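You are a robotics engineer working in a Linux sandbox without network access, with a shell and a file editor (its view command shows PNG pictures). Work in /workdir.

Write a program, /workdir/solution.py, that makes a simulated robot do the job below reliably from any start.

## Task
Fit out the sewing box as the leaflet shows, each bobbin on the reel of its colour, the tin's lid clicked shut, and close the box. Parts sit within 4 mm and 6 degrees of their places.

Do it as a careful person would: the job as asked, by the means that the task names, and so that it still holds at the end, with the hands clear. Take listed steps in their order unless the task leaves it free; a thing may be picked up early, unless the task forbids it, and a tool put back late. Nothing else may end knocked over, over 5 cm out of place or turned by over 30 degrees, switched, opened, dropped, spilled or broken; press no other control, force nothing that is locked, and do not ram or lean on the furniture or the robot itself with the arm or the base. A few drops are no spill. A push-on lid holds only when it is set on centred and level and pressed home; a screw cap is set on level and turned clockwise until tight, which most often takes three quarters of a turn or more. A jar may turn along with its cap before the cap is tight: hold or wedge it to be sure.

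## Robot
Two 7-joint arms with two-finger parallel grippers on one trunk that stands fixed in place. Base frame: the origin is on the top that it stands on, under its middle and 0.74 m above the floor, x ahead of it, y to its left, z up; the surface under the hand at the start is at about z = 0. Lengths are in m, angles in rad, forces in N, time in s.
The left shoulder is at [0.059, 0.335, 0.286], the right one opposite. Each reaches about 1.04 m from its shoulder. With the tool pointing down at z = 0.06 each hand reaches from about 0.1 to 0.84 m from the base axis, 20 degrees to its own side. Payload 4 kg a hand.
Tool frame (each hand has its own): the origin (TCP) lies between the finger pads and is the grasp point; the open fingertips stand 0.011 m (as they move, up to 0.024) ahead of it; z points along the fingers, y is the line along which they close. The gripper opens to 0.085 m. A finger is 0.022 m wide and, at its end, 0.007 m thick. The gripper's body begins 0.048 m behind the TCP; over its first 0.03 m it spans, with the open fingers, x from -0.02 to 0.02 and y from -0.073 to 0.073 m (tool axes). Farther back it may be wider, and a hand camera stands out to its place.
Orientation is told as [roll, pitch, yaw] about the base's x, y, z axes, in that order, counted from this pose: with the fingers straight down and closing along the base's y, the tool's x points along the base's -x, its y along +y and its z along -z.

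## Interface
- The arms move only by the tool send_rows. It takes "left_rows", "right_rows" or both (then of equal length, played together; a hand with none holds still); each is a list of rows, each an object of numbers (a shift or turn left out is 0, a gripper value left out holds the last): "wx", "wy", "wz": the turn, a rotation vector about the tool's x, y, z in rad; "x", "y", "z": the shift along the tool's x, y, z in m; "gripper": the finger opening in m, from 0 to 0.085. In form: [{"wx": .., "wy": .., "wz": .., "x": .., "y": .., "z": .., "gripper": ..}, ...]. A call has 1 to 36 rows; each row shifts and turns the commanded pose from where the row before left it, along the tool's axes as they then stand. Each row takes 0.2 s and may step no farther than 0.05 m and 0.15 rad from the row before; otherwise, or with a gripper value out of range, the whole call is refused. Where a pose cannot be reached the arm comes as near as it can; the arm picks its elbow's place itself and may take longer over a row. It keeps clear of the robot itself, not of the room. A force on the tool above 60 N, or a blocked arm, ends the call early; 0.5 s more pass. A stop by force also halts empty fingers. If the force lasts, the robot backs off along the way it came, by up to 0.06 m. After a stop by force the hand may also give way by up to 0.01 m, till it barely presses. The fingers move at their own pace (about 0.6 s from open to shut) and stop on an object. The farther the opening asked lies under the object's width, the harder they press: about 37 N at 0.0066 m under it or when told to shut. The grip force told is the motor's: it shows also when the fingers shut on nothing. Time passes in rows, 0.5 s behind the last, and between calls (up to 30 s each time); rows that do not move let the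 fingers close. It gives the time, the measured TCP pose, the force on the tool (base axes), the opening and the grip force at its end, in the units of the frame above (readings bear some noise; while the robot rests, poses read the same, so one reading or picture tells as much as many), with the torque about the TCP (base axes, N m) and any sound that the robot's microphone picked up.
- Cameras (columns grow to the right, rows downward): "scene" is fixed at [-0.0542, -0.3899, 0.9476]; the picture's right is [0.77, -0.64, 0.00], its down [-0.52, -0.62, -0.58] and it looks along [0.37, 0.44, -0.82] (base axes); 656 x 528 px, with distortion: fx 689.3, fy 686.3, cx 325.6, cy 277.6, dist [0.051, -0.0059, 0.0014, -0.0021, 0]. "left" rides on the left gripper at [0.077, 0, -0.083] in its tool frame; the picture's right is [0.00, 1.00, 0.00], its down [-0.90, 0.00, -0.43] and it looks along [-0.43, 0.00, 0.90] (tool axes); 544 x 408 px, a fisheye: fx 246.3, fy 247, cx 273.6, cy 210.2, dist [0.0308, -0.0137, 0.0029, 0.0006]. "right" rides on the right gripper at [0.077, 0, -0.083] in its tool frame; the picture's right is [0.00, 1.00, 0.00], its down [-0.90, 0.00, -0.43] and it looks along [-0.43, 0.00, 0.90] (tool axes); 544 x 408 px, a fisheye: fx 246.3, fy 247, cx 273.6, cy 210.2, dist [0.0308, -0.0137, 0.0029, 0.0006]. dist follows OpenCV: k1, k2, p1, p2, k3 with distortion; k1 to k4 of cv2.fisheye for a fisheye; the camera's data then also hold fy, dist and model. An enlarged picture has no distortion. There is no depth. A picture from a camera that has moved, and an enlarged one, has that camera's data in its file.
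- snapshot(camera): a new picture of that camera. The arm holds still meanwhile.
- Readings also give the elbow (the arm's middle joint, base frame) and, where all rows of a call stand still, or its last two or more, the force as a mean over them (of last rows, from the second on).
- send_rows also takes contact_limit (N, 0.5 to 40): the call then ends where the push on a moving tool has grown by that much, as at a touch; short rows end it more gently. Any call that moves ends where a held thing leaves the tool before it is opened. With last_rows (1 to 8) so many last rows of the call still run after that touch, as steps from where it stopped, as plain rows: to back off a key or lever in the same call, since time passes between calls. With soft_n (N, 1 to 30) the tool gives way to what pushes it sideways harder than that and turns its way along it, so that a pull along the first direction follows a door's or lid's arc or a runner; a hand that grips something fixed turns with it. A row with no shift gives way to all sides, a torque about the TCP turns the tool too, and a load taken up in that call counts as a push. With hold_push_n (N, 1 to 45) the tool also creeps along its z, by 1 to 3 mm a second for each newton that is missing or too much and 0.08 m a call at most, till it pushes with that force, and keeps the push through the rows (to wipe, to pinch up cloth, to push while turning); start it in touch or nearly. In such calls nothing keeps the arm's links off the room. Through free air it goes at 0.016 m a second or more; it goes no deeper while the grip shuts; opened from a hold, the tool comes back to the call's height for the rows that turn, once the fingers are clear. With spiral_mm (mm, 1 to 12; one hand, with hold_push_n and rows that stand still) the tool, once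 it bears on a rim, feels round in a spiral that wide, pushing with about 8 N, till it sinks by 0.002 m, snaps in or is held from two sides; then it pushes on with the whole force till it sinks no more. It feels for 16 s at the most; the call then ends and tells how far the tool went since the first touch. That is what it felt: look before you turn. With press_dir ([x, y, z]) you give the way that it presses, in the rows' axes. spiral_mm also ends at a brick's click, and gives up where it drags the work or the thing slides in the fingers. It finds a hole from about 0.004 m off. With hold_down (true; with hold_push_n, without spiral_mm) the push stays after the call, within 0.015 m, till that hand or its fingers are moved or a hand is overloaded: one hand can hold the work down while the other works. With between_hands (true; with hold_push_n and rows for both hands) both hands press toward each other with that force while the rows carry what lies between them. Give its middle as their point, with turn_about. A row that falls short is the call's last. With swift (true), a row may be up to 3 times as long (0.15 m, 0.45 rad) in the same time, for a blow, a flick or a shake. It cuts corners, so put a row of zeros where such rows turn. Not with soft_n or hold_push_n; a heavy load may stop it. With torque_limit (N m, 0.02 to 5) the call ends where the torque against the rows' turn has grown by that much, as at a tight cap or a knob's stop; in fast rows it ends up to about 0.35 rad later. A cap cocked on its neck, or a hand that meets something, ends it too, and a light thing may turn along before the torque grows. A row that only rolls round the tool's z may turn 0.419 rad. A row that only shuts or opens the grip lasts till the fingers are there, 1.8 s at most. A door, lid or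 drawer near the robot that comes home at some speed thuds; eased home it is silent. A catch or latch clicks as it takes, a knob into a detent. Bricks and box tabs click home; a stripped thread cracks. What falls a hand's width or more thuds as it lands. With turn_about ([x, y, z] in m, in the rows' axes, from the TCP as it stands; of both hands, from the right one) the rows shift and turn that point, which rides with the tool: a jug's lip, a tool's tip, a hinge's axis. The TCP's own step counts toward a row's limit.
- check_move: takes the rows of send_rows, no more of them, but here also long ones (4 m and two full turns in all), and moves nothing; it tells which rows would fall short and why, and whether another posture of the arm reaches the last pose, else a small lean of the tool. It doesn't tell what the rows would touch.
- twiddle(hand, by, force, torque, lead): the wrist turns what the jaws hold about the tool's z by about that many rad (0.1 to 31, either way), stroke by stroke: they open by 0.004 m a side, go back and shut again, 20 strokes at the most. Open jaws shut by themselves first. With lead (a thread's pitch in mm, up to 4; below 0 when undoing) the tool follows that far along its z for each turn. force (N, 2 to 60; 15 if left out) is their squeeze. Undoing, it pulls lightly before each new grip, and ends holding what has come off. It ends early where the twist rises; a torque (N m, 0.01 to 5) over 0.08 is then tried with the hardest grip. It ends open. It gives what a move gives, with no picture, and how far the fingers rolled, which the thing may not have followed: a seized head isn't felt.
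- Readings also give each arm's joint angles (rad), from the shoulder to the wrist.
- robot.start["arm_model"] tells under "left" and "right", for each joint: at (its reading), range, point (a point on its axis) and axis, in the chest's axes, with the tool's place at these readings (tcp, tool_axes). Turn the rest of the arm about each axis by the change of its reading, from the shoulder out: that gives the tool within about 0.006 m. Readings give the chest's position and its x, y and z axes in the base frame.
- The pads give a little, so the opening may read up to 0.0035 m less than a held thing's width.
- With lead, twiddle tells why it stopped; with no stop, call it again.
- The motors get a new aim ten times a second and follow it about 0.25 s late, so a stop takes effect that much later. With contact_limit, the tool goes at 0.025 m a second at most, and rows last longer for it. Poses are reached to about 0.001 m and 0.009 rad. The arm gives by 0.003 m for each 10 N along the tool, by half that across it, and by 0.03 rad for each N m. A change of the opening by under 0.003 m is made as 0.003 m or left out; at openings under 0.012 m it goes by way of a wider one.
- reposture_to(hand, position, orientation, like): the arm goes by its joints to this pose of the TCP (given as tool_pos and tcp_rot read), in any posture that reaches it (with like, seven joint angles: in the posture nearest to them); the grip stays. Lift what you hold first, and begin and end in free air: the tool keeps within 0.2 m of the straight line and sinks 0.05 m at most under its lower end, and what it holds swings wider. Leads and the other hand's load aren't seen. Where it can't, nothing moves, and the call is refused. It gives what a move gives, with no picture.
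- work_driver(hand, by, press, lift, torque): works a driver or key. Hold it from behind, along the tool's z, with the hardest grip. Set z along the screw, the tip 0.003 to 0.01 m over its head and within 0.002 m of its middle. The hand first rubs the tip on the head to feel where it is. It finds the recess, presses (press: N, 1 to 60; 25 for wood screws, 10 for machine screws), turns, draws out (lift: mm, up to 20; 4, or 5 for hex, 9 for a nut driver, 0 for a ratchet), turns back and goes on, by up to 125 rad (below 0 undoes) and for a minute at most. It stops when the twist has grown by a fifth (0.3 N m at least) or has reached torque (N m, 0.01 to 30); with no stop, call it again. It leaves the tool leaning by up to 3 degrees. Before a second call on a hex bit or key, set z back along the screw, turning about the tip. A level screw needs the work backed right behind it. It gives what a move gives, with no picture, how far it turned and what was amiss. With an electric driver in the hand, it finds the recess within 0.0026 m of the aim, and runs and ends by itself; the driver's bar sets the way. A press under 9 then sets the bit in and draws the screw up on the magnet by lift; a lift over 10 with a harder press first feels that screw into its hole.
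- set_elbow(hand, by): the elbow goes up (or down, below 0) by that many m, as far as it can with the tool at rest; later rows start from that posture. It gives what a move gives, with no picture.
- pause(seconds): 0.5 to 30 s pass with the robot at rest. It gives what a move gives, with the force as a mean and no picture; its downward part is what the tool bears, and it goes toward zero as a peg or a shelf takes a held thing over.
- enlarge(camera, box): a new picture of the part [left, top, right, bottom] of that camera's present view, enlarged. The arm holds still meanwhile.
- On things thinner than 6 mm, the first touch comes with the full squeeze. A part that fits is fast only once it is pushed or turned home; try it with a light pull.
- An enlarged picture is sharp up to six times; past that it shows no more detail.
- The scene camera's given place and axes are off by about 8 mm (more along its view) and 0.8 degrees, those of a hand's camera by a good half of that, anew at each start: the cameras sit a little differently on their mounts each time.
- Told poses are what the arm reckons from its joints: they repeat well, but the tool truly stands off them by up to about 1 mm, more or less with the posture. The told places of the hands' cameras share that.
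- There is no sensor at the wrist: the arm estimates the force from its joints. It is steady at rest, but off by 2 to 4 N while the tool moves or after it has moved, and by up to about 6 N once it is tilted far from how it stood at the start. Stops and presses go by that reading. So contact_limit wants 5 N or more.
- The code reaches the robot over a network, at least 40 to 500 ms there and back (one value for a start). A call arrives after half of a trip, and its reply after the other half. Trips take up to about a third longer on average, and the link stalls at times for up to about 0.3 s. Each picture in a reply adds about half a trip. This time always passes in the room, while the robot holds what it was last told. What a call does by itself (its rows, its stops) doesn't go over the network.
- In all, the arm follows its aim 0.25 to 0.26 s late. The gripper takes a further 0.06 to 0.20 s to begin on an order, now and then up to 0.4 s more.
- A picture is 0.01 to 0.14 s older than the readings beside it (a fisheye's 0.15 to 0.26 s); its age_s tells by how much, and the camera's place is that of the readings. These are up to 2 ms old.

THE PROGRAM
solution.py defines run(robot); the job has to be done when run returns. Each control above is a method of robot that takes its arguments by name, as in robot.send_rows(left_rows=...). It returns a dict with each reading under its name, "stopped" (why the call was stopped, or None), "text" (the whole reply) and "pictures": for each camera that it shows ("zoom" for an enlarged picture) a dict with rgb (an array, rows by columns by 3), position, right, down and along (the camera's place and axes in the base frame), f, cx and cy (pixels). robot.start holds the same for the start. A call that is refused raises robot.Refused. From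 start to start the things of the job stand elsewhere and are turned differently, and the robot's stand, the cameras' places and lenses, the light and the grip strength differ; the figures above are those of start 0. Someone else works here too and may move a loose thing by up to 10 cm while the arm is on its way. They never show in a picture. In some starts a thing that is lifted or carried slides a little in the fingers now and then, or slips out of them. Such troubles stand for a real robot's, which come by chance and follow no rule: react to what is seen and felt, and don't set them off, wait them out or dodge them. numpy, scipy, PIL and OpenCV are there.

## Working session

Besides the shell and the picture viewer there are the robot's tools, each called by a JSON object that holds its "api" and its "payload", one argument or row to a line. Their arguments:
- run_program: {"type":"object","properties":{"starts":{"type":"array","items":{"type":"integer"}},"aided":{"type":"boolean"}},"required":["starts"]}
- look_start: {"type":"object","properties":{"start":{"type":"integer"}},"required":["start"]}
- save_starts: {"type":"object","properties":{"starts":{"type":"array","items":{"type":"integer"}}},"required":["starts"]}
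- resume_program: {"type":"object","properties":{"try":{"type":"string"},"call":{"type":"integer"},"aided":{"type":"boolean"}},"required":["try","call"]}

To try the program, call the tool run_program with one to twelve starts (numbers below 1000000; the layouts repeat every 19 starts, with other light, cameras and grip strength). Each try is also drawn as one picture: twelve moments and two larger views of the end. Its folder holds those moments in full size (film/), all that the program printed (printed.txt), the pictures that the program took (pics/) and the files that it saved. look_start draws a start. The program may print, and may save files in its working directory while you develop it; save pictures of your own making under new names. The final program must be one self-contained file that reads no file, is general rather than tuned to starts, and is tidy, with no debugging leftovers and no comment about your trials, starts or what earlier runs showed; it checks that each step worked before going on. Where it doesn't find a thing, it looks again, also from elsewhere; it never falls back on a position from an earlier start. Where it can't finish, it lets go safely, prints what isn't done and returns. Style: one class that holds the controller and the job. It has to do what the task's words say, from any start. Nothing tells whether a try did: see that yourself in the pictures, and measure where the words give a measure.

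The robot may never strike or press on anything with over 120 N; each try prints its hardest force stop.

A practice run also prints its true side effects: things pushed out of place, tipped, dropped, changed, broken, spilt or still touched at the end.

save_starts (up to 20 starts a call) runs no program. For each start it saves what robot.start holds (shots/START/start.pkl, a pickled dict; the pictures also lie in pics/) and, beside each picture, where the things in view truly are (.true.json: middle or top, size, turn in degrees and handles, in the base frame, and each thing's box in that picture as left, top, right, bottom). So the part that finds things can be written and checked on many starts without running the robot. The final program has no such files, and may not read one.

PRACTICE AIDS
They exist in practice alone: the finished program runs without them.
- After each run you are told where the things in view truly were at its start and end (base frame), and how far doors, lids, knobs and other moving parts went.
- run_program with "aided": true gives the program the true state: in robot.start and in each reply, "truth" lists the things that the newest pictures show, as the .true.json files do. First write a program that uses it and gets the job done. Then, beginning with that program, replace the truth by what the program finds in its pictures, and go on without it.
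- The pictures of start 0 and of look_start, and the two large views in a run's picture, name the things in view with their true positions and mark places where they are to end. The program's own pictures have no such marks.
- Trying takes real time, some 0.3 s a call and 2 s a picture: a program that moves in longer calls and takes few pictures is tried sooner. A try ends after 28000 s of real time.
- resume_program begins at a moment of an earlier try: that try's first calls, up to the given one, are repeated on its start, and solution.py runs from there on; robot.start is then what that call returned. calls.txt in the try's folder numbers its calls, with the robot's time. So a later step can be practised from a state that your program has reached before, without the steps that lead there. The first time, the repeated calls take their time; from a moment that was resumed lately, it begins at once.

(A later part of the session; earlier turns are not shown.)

View /tmp/b.png

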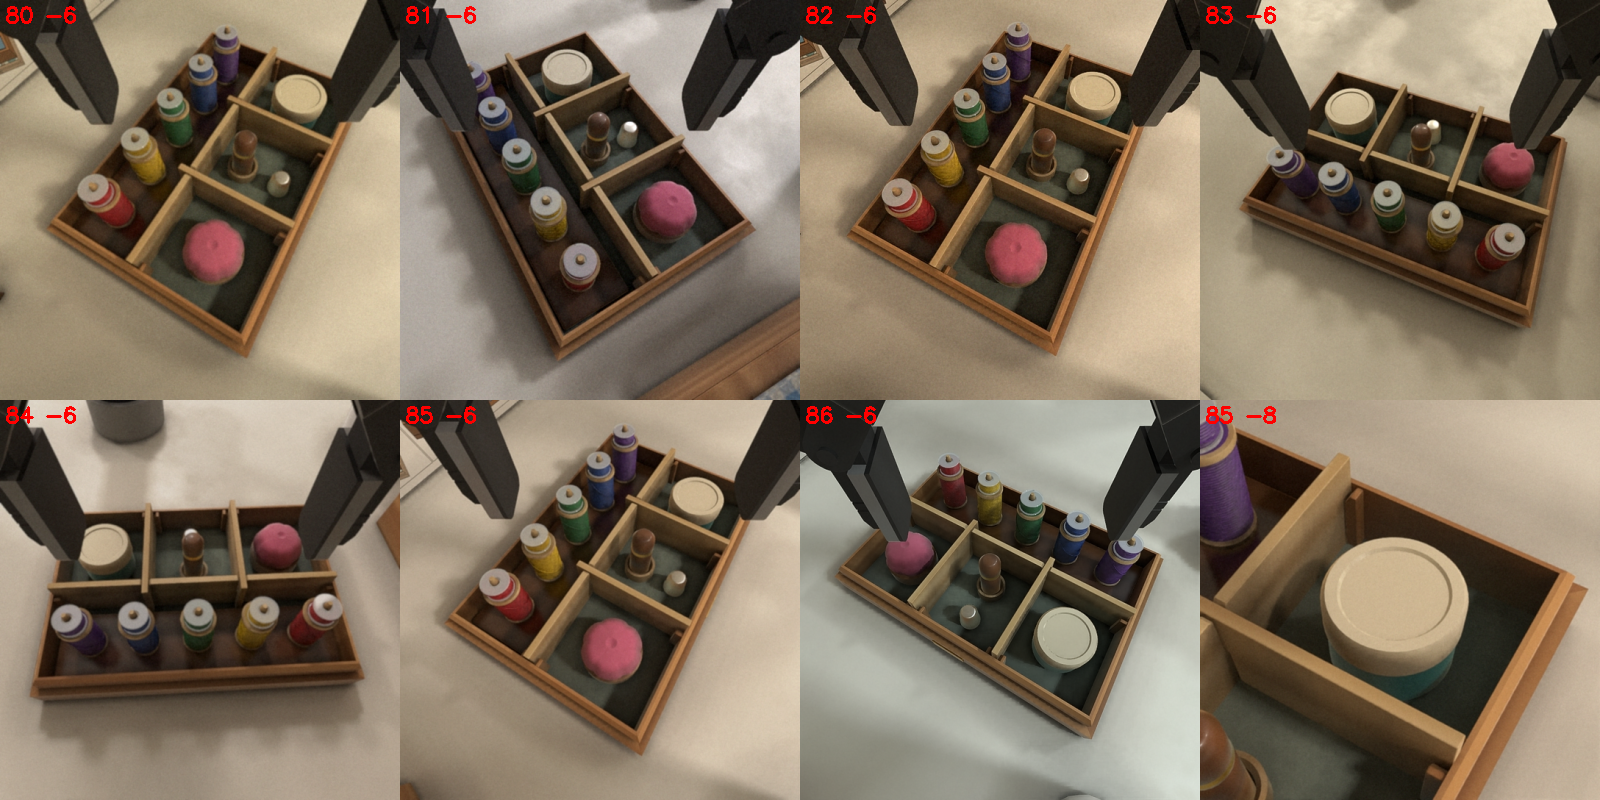

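View /tmp/a.png

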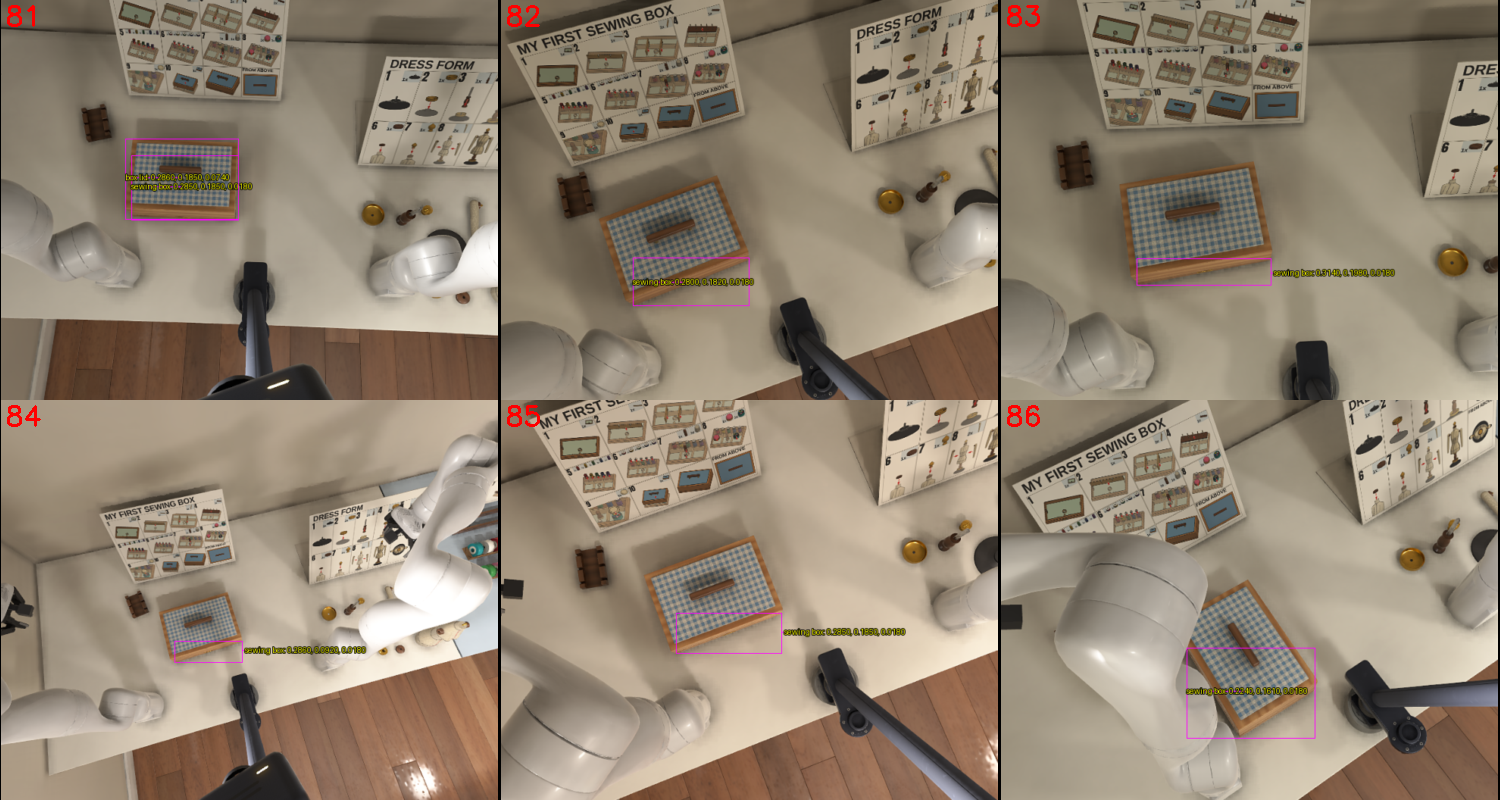

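{"api": "run_program", "payload": {
  "starts": [88,106,108,90,91,92]
}}

```text
start 88: the program ran to its end; ended at 1234 s after 724 calls; force stops 0; side effects: none; picture: runs/039_start88/film.png
truly, at the start (base frame, m): sewing box middle [0.285, 0.185, 0.018], turned -90.0 degrees; long divider middle [0.493, 0.479, 0.026], turned -60.0 degrees; short divider middle [0.464, 0.462, 0.026], turned -60.0 degrees; short divider middle [0.435, 0.445, 0.026], turned -60.0 degrees; peg rail middle [0.372, -0.128, 0.034], turned -91.0 degrees; cotton reel middle [0.44, -0.205, 0.022], turned 11.0 degrees; full bobbin middle [0.096, 0.262, 0.006], turned 35.0 degrees; cotton reel middle [0.46, 0.005, 0.022], turned -74.0 degrees; full bobbin middle [0.309, -0.321, 0.006], turned -36.0 degrees; cotton reel middle [0.193, -0.168, 0.022], turned -41.0 degrees; full bobbin middle [0.196, -0.007, 0.006], turned 13.0 degrees; cotton reel middle [0.276, -0.026, 0.022], turned -135.0 degrees; full bobbin middle [0.231, -0.214, 0.006], turned 9.0 degrees; cotton reel middle [0.084, 0.092, 0.022], turned -24.0 degrees; full bobbin middle [0.421, 0.156, 0.006], turned -57.0 degrees; felt pincushion middle [0.428, 0.078, 0.018], turned -90.0 degrees
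truly, at the end (base frame, m): sewing box middle [0.285, 0.185, 0.018], turned -90.0 degrees; long divider middle [0.293, 0.185, 0.028], turned -90.0 degrees; short divider middle [0.254, 0.225, 0.028], turned 0.0 degrees; short divider middle [0.254, 0.144, 0.028], turned 0.0 degrees; peg rail middle [0.334, 0.185, 0.042], turned -91.0 degrees; cotton reel middle [0.335, 0.275, 0.038], turned 10.0 degrees; full bobbin middle [0.336, 0.275, 0.066], turned 20.0 degrees; cotton reel middle [0.335, 0.231, 0.038], turned -29.0 degrees; full bobbin middle [0.335, 0.229, 0.066], turned 9.0 degrees; cotton reel middle [0.334, 0.184, 0.038], turned -27.0 degrees; full bobbin middle [0.334, 0.185, 0.066], turned 13.0 degrees; cotton reel middle [0.333, 0.139, 0.038], turned -76.0 degrees; full bobbin middle [0.334, 0.14, 0.066], turned 8.0 degrees; cotton reel middle [0.333, 0.096, 0.038], turned -99.0 degrees; full bobbin middle [0.334, 0.095, 0.066], turned -57.0 degrees; felt pincushion middle [0.248, 0.266, 0.026], turned -74.0 degrees
At 427 s: the peg rail isn't between the fingers
The job is done.

start 106: the program ran to its end; ended at 1112 s after 691 calls; force stops 0; side effects: none; picture: runs/039_start106/film.png
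truly, at the start (base frame, m): sewing box middle [0.253, 0.166, 0.018], turned 112.0 degrees; long divider middle [0.448, 0.433, 0.026], turned -95.0 degrees; short divider middle [0.414, 0.436, 0.026], turned -95.0 degrees; short divider middle [0.38, 0.439, 0.026], turned -95.0 degrees; peg rail middle [0.345, -0.145, 0.034], turned -90.0 degrees; cotton reel middle [0.068, -0.068, 0.022], turned -76.0 degrees; full bobbin middle [0.268, -0.215, 0.006], turned 113.0 degrees; cotton reel middle [0.431, 0.184, 0.022], turned -141.0 degrees; full bobbin middle [0.222, -0.2, 0.006], turned 175.0 degrees; cotton reel middle [0.228, -0.056, 0.022], turned -146.0 degrees; full bobbin middle [0.429, -0.105, 0.006], turned -79.0 degrees; cotton reel middle [0.235, -0.134, 0.022], turned -57.0 degrees; full bobbin middle [0.443, -0.26, 0.006], turned 1.0 degrees; cotton reel middle [0.452, 0.071, 0.022], turned 99.0 degrees; full bobbin middle [0.444, 0.123, 0.006], turned 26.0 degrees; felt pincushion middle [0.475, 0.254, 0.018], turned -97.0 degrees
truly, at the end (base frame, m): sewing box middle [0.252, 0.166, 0.018], turned 112.0 degrees; long divider middle [0.245, 0.163, 0.028], turned -68.0 degrees; short divider middle [0.265, 0.215, 0.028], turned -159.0 degrees; short divider middle [0.295, 0.14, 0.028], turned -158.0 degrees; peg rail middle [0.208, 0.148, 0.042], turned -68.0 degrees; cotton reel middle [0.241, 0.064, 0.038], turned -99.0 degrees; full bobbin middle [0.242, 0.064, 0.066], turned 105.0 degrees; cotton reel middle [0.225, 0.107, 0.038], turned -149.0 degrees; full bobbin middle [0.225, 0.107, 0.066], turned 167.0 degrees; cotton reel middle [0.208, 0.148, 0.038], turned 146.0 degrees; full bobbin middle [0.208, 0.148, 0.066], turned -42.0 degrees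; cotton reel middle [0.192, 0.19, 0.038], turned -79.0 degrees; full bobbin middle [0.192, 0.19, 0.066], turned 22.0 degrees; cotton reel middle [0.176, 0.232, 0.038], turned 90.0 degrees; full bobbin middle [0.175, 0.232, 0.066], turned 3.0 degrees; felt pincushion middle [0.316, 0.104, 0.026], turned -14.0 degrees
At 759 s: the purple bobbin isn't between the fingers
The job is done.

start 108: the program ran to its end; ended at 1921 s after 1077 calls; force stops 0; side effects: none; picture: runs/039_start108/film.png
truly, at the start (base frame, m): sewing box middle [0.289, 0.184, 0.018], turned -79.0 degrees; long divider middle [0.496, 0.463, 0.026], turned -88.0 degrees; short divider middle [0.462, 0.462, 0.026], turned -88.0 degrees; short divider middle [0.428, 0.46, 0.026], turned -88.0 degrees; peg rail middle [0.35, -0.122, 0.034], turned -93.0 degrees; cotton reel middle [0.067, -0.109, 0.022], turned 165.0 degrees; full bobbin middle [0.134, 0.157, 0.006], turned 130.0 degrees; cotton reel middle [0.199, -0.009, 0.022], turned 58.0 degrees; full bobbin middle [0.287, -0.092, 0.006], turned 87.0 degrees; cotton reel middle [0.129, 0.091, 0.022], turned 86.0 degrees; full bobbin middle [0.131, 0.043, 0.006], turned -157.0 degrees; cotton reel middle [0.177, -0.113, 0.022], turned -56.0 degrees; full bobbin middle [0.245, -0.147, 0.006], turned -111.0 degrees; cotton reel middle [0.173, -0.191, 0.022], turned -86.0 degrees; full bobbin middle [0.288, -0.236, 0.006], turned -95.0 degrees; felt pincushion middle [0.45, 0.096, 0.018], turned -14.0 degrees
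truly, at the end (base frame, m): sewing box middle [0.29, 0.184, 0.018], turned -79.0 degrees; long divider middle [0.297, 0.186, 0.028], turned -79.0 degrees; short divider middle [0.268, 0.139, 0.028], turned 11.0 degrees; short divider middle [0.252, 0.218, 0.028], turned 11.0 degrees; peg rail middle [0.404, 0.146, 0.072], turned 158.0 degrees; cotton reel middle [0.487, 0.112, 0.056], turned 93.0 degrees; full bobbin middle [0.134, 0.157, 0.006], turned 130.0 degrees; cotton reel middle [0.446, 0.129, 0.062], turned -24.0 degrees; full bobbin middle [0.287, -0.092, 0.006], turned 87.0 degrees; cotton reel middle [0.404, 0.146, 0.068], turned -141.0 degrees; full bobbin middle [0.131, 0.043, 0.006], turned -157.0 degrees; cotton reel middle [0.176, -0.111, 0.022], turned -50.0 degrees; full bobbin middle [0.245, -0.147, 0.006], turned -111.0 degrees; cotton reel middle [0.173, -0.191, 0.022], turned -86.0 degrees; full bobbin middle [0.288, -0.236, 0.006], turned -95.0 degrees; felt pincushion middle [0.457, 0.078, 0.018], turned -16.0 degrees
At 495 s: the green reel isn't between the fingers
At 804 s: the blue reel doesn't go home
At 988 s: the blue reel doesn't go home
At 1009 s: the peg rail doesn't sit in its place any more
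At 1103 s: the peg rail is blocked by something
At 1168 s: the red reel doesn't sit in its place any more
At 1192 s: the peg rail isn't where it was
At 1262 s: the peg rail isn't where it was
At 1335 s: the peg rail is blocked by something
At 1426 s: the yellow reel doesn't sit in its place any more
At 1459 s: the peg rail is blocked by something
At 1531 s: the peg rail isn't where it was
At 1603 s: the peg rail isn't where it was
At 1670 s: the peg rail is blocked by something
At 1744 s: the peg rail isn't where it was
At 1828 s: the peg rail is blocked by something
At 1898 s: the peg rail is blocked by something
Not in place: peg rail, red reel, yellow reel, blue reel, purple reel, red bobbin, yellow bobbin, green bobbin, blue bobbin, purple bobbin, needle case, thimble, pincushion, button tin, tin lid, box lid

start 90: the program ran to its end; ended at 1088 s after 657 calls; force stops 0; side effects: none; picture: runs/039_start90/film.png
truly, at the start (base frame, m): sewing box middle [0.3, 0.189, 0.018], turned -94.0 degrees; long divider middle [0.473, 0.438, 0.026], turned -75.0 degrees; short divider middle [0.44, 0.43, 0.026], turned -75.0 degrees; short divider middle [0.407, 0.421, 0.026], turned -75.0 degrees; peg rail middle [0.348, -0.103, 0.034], turned -92.0 degrees; cotton reel middle [0.023, -0.129, 0.022], turned 128.0 degrees; full bobbin middle [0.16, 0.263, 0.006], turned 141.0 degrees; cotton reel middle [0.14, -0.066, 0.022], turned 68.0 degrees; full bobbin middle [0.433, -0.039, 0.006], turned 157.0 degrees; cotton reel middle [0.529, -0.106, 0.022], turned 92.0 degrees; full bobbin middle [0.145, 0.075, 0.006], turned 25.0 degrees; cotton reel middle [0.118, 0.003, 0.022], turned 95.0 degrees; full bobbin middle [0.217, -0.069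, 0.006], turned -137.0 degrees; cotton reel middle [0.489, 0.045, 0.022], turned -3.0 degrees; full bobbin middle [0.33, -0.254, 0.006], turned 3.0 degrees; felt pincushion middle [0.464, 0.235, 0.018], turned 116.0 degrees
truly, at the end (base frame, m): sewing box middle [0.3, 0.189, 0.018], turned -94.0 degrees; long divider middle [0.307, 0.188, 0.028], turned -94.0 degrees; short divider middle [0.272, 0.231, 0.028], turned -4.0 degrees; short divider middle [0.266, 0.151, 0.028], turned -4.0 degrees; peg rail middle [0.349, 0.185, 0.042], turned -95.0 degrees; full bobbin middle [0.356, 0.275, 0.066], turned 122.0 degrees; cotton reel middle [0.352, 0.231, 0.038], turned 93.0 degrees; full bobbin middle [0.352, 0.23, 0.066], turned -147.0 degrees; cotton reel middle [0.348, 0.185, 0.038], turned 103.0 degrees; full bobbin middle [0.349, 0.186, 0.066], turned 35.0 degrees; full bobbin middle [0.345, 0.14, 0.066], turned -134.0 degrees; cotton reel middle [0.342, 0.095, 0.038], turned -7.0 degrees; felt pincushion middle [0.27, 0.272, 0.026], turned 67.0 degrees; steel thimble middle [0.245, 0.193, 0.019], turned -131.0 degrees; needle case middle [0.28, 0.191, 0.037], turned -25.0 degrees; button tin middle [0.257, 0.112, 0.022], turned -128.0 degrees
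The job is done.

start 91: the program ran to its end; ended at 1116 s after 668 calls; force stops 0; side effects: none; picture: runs/039_start91/film.png
truly, at the start (base frame, m): sewing box middle [0.281, 0.224, 0.018], turned -91.0 degrees; long divider middle [0.485, 0.481, 0.026], turned -80.0 degrees; short divider middle [0.451, 0.475, 0.026], turned -80.0 degrees; short divider middle [0.418, 0.469, 0.026], turned -80.0 degrees; peg rail middle [0.287, -0.055, 0.034], turned -99.0 degrees; cotton reel middle [0.15, 0.036, 0.022], turned -46.0 degrees; full bobbin middle [0.077, 0.169, 0.006], turned -161.0 degrees; cotton reel middle [0.12, 0.217, 0.022], turned -18.0 degrees; full bobbin middle [0.165, -0.238, 0.006], turned 6.0 degrees; cotton reel middle [0.253, -0.229, 0.022], turned 38.0 degrees; full bobbin middle [0.47, -0.104, 0.006], turned 97.0 degrees; cotton reel middle [0.405, -0.213, 0.022], turned 138.0 degrees; full bobbin middle [0.12, -0.133, 0.006], turned -134.0 degrees; cotton reel middle [0.195, -0.15, 0.022], turned -40.0 degrees; full bobbin middle [0.496, 0.225, 0.006], turned -131.0 degrees; felt pincushion middle [0.434, 0.157, 0.018], turned 17.0 degrees
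truly, at the end (base frame, m): sewing box middle [0.281, 0.225, 0.018], turned -90.0 degrees; long divider middle [0.289, 0.224, 0.028], turned -90.0 degrees; short divider middle [0.251, 0.184, 0.028], turned -1.0 degrees; short divider middle [0.251, 0.265, 0.028], turned 0.0 degrees; peg rail middle [0.33, 0.224, 0.042], turned -90.0 degrees; cotton reel middle [0.331, 0.313, 0.038], turned -16.0 degrees; full bobbin middle [0.332, 0.314, 0.066], turned 109.0 degrees; cotton reel middle [0.331, 0.269, 0.038], turned 41.0 degrees; full bobbin middle [0.331, 0.269, 0.066], turned 6.0 degrees; cotton reel middle [0.33, 0.223, 0.038], turned 53.0 degrees; full bobbin middle [0.331, 0.224, 0.066], turned 97.0 degrees; cotton reel middle [0.33, 0.179, 0.038], turned 154.0 degrees; full bobbin middle [0.33, 0.179, 0.066], turned -135.0 degrees; cotton reel middle [0.329, 0.133, 0.038], turned -25.0 degrees; full bobbin middle [0.33, 0.134, 0.066], turned -100.0 degrees; felt pincushion middle [0.245, 0.307, 0.026], turned 47.0 degrees
At 704 s: the right arm fell short of its goal
The job is done.

start 92: the program ran to its end; ended at 1108 s after 665 calls; force stops 0; side effects: none; picture: runs/039_start92/film.png
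truly, at the start (base frame, m): sewing box middle [0.287, 0.19, 0.018], turned -93.0 degrees; long divider middle [0.468, 0.51, 0.026], turned -72.0 degrees; short divider middle [0.436, 0.499, 0.026], turned -72.0 degrees; short divider middle [0.403, 0.489, 0.026], turned -72.0 degrees; peg rail middle [0.348, -0.085, 0.034], turned -88.0 degrees; cotton reel middle [0.276, -0.103, 0.022], turned -174.0 degrees; full bobbin middle [0.516, -0.15, 0.006], turned 11.0 degrees; cotton reel middle [0.132, 0.057, 0.022], turned 76.0 degrees; full bobbin middle [0.593, -0.154, 0.006], turned 105.0 degrees; cotton reel middle [0.263, -0.035, 0.022], turned -178.0 degrees; full bobbin middle [0.147, 0.104, 0.006], turned -23.0 degrees; cotton reel middle [0.145, -0.023, 0.022], turned 103.0 degrees; full bobbin middle [0.085, -0.065, 0.006], turned 93.0 degrees; cotton reel middle [0.214, -0.179, 0.022], turned 65.0 degrees; full bobbin middle [0.459, -0.131, 0.006], turned -132.0 degrees; felt pincushion middle [0.435, -0.044, 0.018], turned 37.0 degrees
truly, at the end (base frame, m): sewing box middle [0.287, 0.19, 0.018], turned -93.0 degrees; long divider middle [0.295, 0.189, 0.028], turned -93.0 degrees; short divider middle [0.259, 0.232, 0.028], turned -3.0 degrees; short divider middle [0.255, 0.152, 0.028], turned -4.0 degrees; peg rail middle [0.335, 0.187, 0.042], turned -94.0 degrees; cotton reel middle [0.341, 0.276, 0.038], turned -163.0 degrees; full bobbin middle [0.341, 0.277, 0.066], turned 7.0 degrees; cotton reel middle [0.338, 0.231, 0.038], turned 72.0 degrees; full bobbin middle [0.338, 0.232, 0.066], turned 72.0 degrees; cotton reel middle [0.334, 0.186, 0.038], turned -137.0 degrees; full bobbin middle [0.335, 0.187, 0.066], turned -26.0 degrees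; cotton reel middle [0.333, 0.142, 0.038], turned 114.0 degrees; full bobbin middle [0.332, 0.141, 0.066], turned 29.0 degrees; cotton reel middle [0.33, 0.096, 0.038], turned 77.0 degrees; full bobbin middle [0.33, 0.096, 0.066], turned -136.0 degrees; felt pincushion middle [0.255, 0.273, 0.026], turned 93.0 degrees
The job is done.
```

```bash
cd /workdir && ls runs/039_start108 runs/039_start108/film | head -30; awk '$2>470 && $2<700' runs/039_start108/calls.txt | grep -v check_move | awk '{printf "%s:%s:%s  ", $1,$2,substr($4,1,4)}' | fold -w 200; echo; grep -n enlarge runs/039_start108/calls.txt | awk '{print NR":"$2}' | tr '\n' ' ' | fold -w 200
```

```text
runs/039_start108:
calls.txt
film
film.png
pics
printed.txt
solution.py

runs/039_start108/film:
00_0s.png
01_52s.png
02_101s.png
03_202s.png
04_289s.png
05_454s.png
06_633s.png
07_922s.png
08_1079s.png
09_1339s.png
10_1563s.png
11_1921s.png
278:471.8:send  279:474.9:send  280:482.7:send  281:482.8:enla  282:484.1:send  283:486.1:send  284:486.1:enla  287:489.5:send  288:489.5:enla  289:490.8:send  290:493.7:send  291:495.1:send  292:496.
4:send  293:498.4:send  294:500.6:send  295:512.4:repo  298:517.9:send  299:518.0:enla  300:518.1:enla  303:521.7:send  304:521.7:enla  305:521.8:enla  307:525.7:send  308:528.1:send  311:533.1:send  
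312:533.2:enla  313:533.3:enla  316:540.8:send  317:542.6:send  318:549.1:repo  319:552.9:send  320:553.0:enla  321:553.0:enla  324:565.1:send  325:565.2:enla  328:569.4:send  329:569.4:enla  332:574.
5:send  333:574.6:enla  335:584.6:send  336:586.9:send  339:592.9:send  340:593.0:enla  341:594.2:send  342:597.1:send  343:598.5:send  344:598.5:enla  345:600.8:send  347:604.5:send  348:604.5:enla  
349:605.0:enla  350:606.3:send  351:608.2:send  352:611.4:send  353:619.1:send  354:619.2:enla  355:620.6:send  356:622.5:send  357:622.6:enla  359:626.5:send  360:628.9:send  363:633.4:send  364:633.
5:enla  365:634.7:send  366:637.9:send  367:639.2:send  368:639.3:enla  369:641.5:send  371:644.4:send  372:644.4:enla  373:644.7:enla  374:645.9:send  375:647.9:send  376:651.2:send  377:653.0:send  
378:656.9:send  379:660.6:send  380:665.4:send  381:666.8:send  382:667.0:enla  383:671.0:send  384:671.1:enla  385:671.4:enla  386:673.0:send  387:675.0:send  388:678.1:send  389:681.9:send  390:685.
5:send  391:687.1:send  392:691.9:send  393:693.4:send  394:693.4:enla  395:697.5:send  396:697.5:enla  397:698.1:enla  398:699.7:send  
1:12.7 2:12.8 3:15.9 4:16.0 5:31.9 6:32.0 7:35.8 8:35.9 9:39.2 10:39.3 11:41.5 12:41.6 13:48.9 14:49.0 15:51.7 16:51.8 17:55.4 18:55.5 19:58.8 20:58.9 21:76.7 22:76.8 23:80.3 24:80.4 25:84.2 26:84.2 2
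7:98.3 28:101.4 29:104.6 30:107.7 31:121.9 32:125.1 33:128.2 34:131.5 35:170.4 36:174.9 37:179.3 38:189.7 39:197.0 40:201.8 41:209.2 42:214.6 43:219.5 44:219.8 45:221.5 46:240.0 47:243.2 48:247.3 49:2
51.2 50:256.7 51:262.7 52:262.9 53:264.6 54:297.1 55:300.3 56:303.3 57:306.7 58:312.3 59:318.4 60:318.7 61:320.4 62:352.7 63:355.9 64:359.9 65:365.3 66:370.0 67:370.3 68:371.8 69:392.1 70:395.7 71:400
.4 72:406.0 73:411.8 74:412.3 75:426.5 76:430.3 77:458.1 78:463.7 79:468.3 80:468.6 81:482.8 82:486.1 83:489.5 84:518.0 85:518.1 86:521.7 87:521.8 88:533.2 89:533.3 90:553.0 91:553.0 92:565.2 93:569.4
 94:574.6 95:593.0 96:598.5 97:604.5 98:605.0 99:619.2 100:622.6 101:633.5 102:639.3 103:644.4 104:644.7 105:667.0 106:671.1 107:671.4 108:693.4 109:697.5 110:698.1 111:720.2 112:724.3 113:724.9 114:7
46.9 115:751.0 116:751.5 117:773.5 118:777.7 119:778.3 120:800.1 121:807.7 122:820.4 123:825.7 124:830.5 125:830.7 126:851.7 127:855.7 128:856.1 129:877.5 130:881.6 131:882.2 132:903.8 133:907.9 134:9
08.5 135:930.2 136:934.5 137:935.0 138:956.7 139:960.8 140:961.5 141:983.1 142:990.0 143:1002.5 144:1008.7 145:1027.1 146:1027.2 147:1030.8 148:1031.0 149:1034.6 150:1034.7 151:1038.5 152:1038.5 153:1
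053.8 154:1058.3 155:1062.8 156:1078.8 157:1083.3 158:1087.8 159:1099.8 160:1116.1 161:1116.2 162:1119.9 163:1120.0 164:1123.7 165:1123.8 166:1127.5 167:1127.6 168:1143.1 169:1147.5 170:1152.1 171:116
2.2 172:1168.4 173:1191.6 174:1205.4 175:1205.5 176:1209.2 177:1209.3 178:1213.0 179:1213.1 180:1216.8 181:1216.9 182:1232.1 183:1236.6 184:1241.2 185:1261.8 186:1273.7 187:1273.8 188:1281.5 189:1281.
7 190:1287.0 191:1287.1 192:1290.8 193:1290.8 194:1303.2 195:1310.9 196:1315.4 197:1331.2 198:1348.8 199:1348.9 200:1352.6 201:1352.7 202:1356.4 203:1356.5 204:1360.1 205:1360.2 206:1375.0 207:1379.5 
208:1384.0 209:1400.3 210:1404.8 211:1409.3 212:1419.4 213:1425.6 214:1455.5 215:1480.9 216:1481.0 217:1484.7 218:1484.8 219:1488.5 220:1488.6 221:1492.3 222:1492.5 223:1508.9 224:1513.4 225:1518.0 22
6:1531.3 227:1555.5 228:1555.6 229:1559.3 230:1559.4 231:1563.1 232:1563.2 233:1567.0 234:1567.1 235:1582.5 236:1587.0 237:1591.5 238:1603.5 239:1616.2 240:1616.3 241:1620.0 242:1620.1 243:1623.8 244:
1623.9 245:1627.6 246:1627.7 247:1643.7 248:1648.2 249:1652.8 250:1666.3 251:1685.5 252:1685.6 253:1689.3 254:1689.4 255:1693.1 256:1693.2 257:1697.1 258:1697.2 259:1711.5 260:1716.0 261:1720.6 262:17
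43.6 263:1761.3 264:1761.4 265:1769.2 266:1769.3 267:1774.7 268:1774.8 269:1778.5 270:1778.6 271:1792.0 272:1799.8 273:1804.3 274:1824.8 275:1842.7 276:1842.8 277:1846.5 278:1846.6 279:1850.3 280:1850
.4 281:1854.1 282:1854.2 283:1870.5 284:1875.1 285:1879.6 286:1894.4 
```

View /workdir/runs/039_start108/film.png

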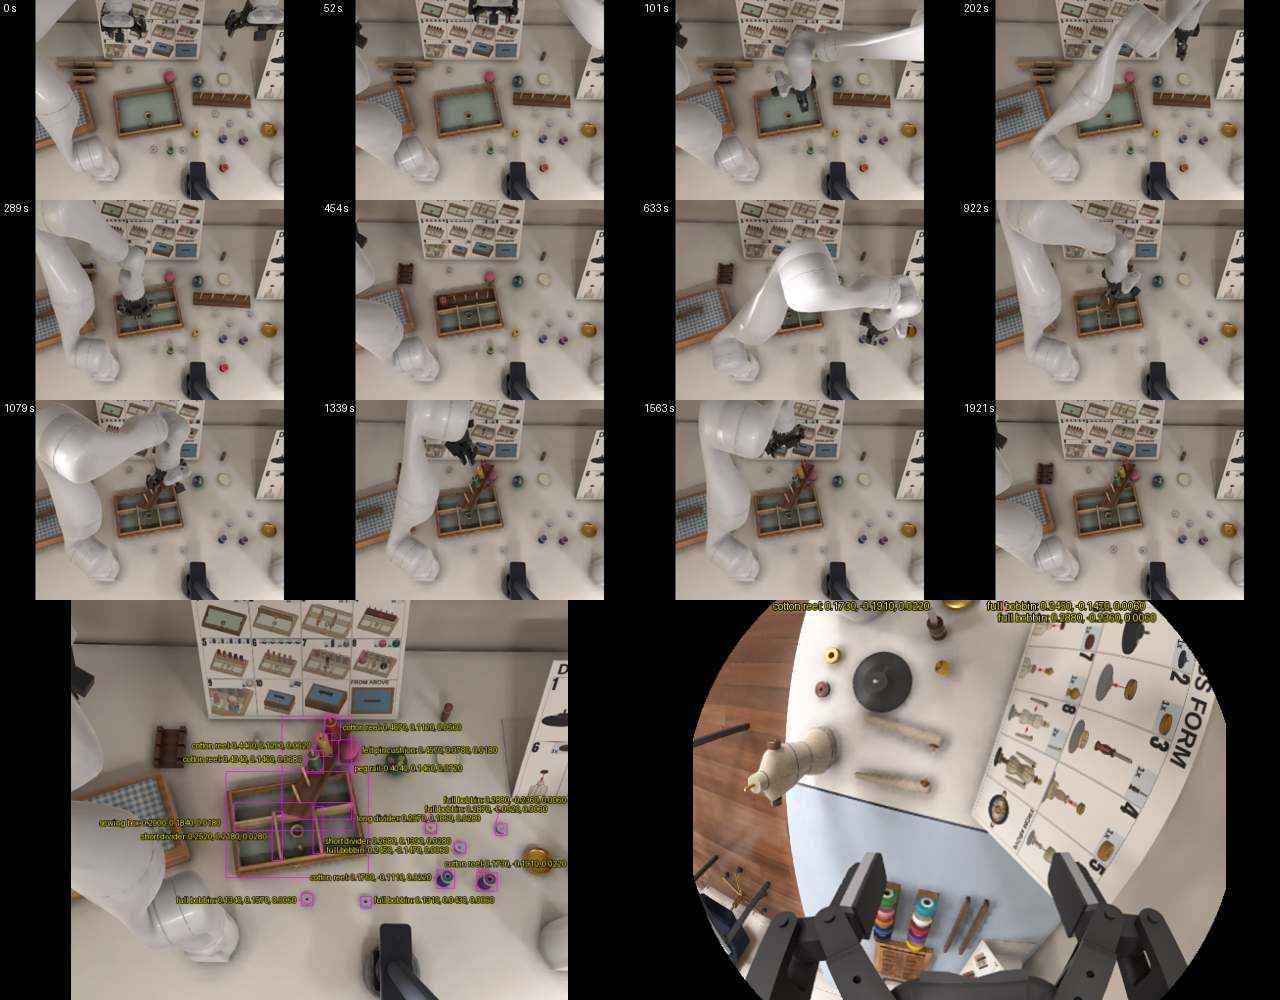

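```bash
cd /workdir; ls runs/039_start108 | head -30; ls runs/039_start108/pics | wc -l; cat runs/039_start108/printed.txt; cmp solution.py bak/solution_final_037.py && echo same; wc -l solution.py parts/*
```

```text
calls.txt
film
film.png
pics
printed.txt
solution.py
578
At 495 s: the green reel isn't between the fingers
At 804 s: the blue reel doesn't go home
At 988 s: the blue reel doesn't go home
At 1009 s: the peg rail doesn't sit in its place any more
At 1103 s: the peg rail is blocked by something
At 1168 s: the red reel doesn't sit in its place any more
At 1192 s: the peg rail isn't where it was
At 1262 s: the peg rail isn't where it was
At 1335 s: the peg rail is blocked by something
At 1426 s: the yellow reel doesn't sit in its place any more
At 1459 s: the peg rail is blocked by something
At 1531 s: the peg rail isn't where it was
At 1603 s: the peg rail isn't where it was
At 1670 s: the peg rail is blocked by something
At 1744 s: the peg rail isn't where it was
At 1828 s: the peg rail is blocked by something
At 1898 s: the peg rail is blocked by something
Not in place: peg rail, red reel, yellow reel, blue reel, purple reel, red bobbin, yellow bobbin, green bobbin, blue bobbin, purple bobbin, needle case, thimble, pincushion, button tin, tin lid, box lid
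same
  1870 solution.py
   294 parts/0_head.py
    63 parts/1_shapes.py
    76 parts/2_things.py
   158 parts/3_see.py
   368 parts/4_find.py
   125 parts/5_move.py
   202 parts/6_plan.py
   614 parts/7_job.py
  3770 total
```

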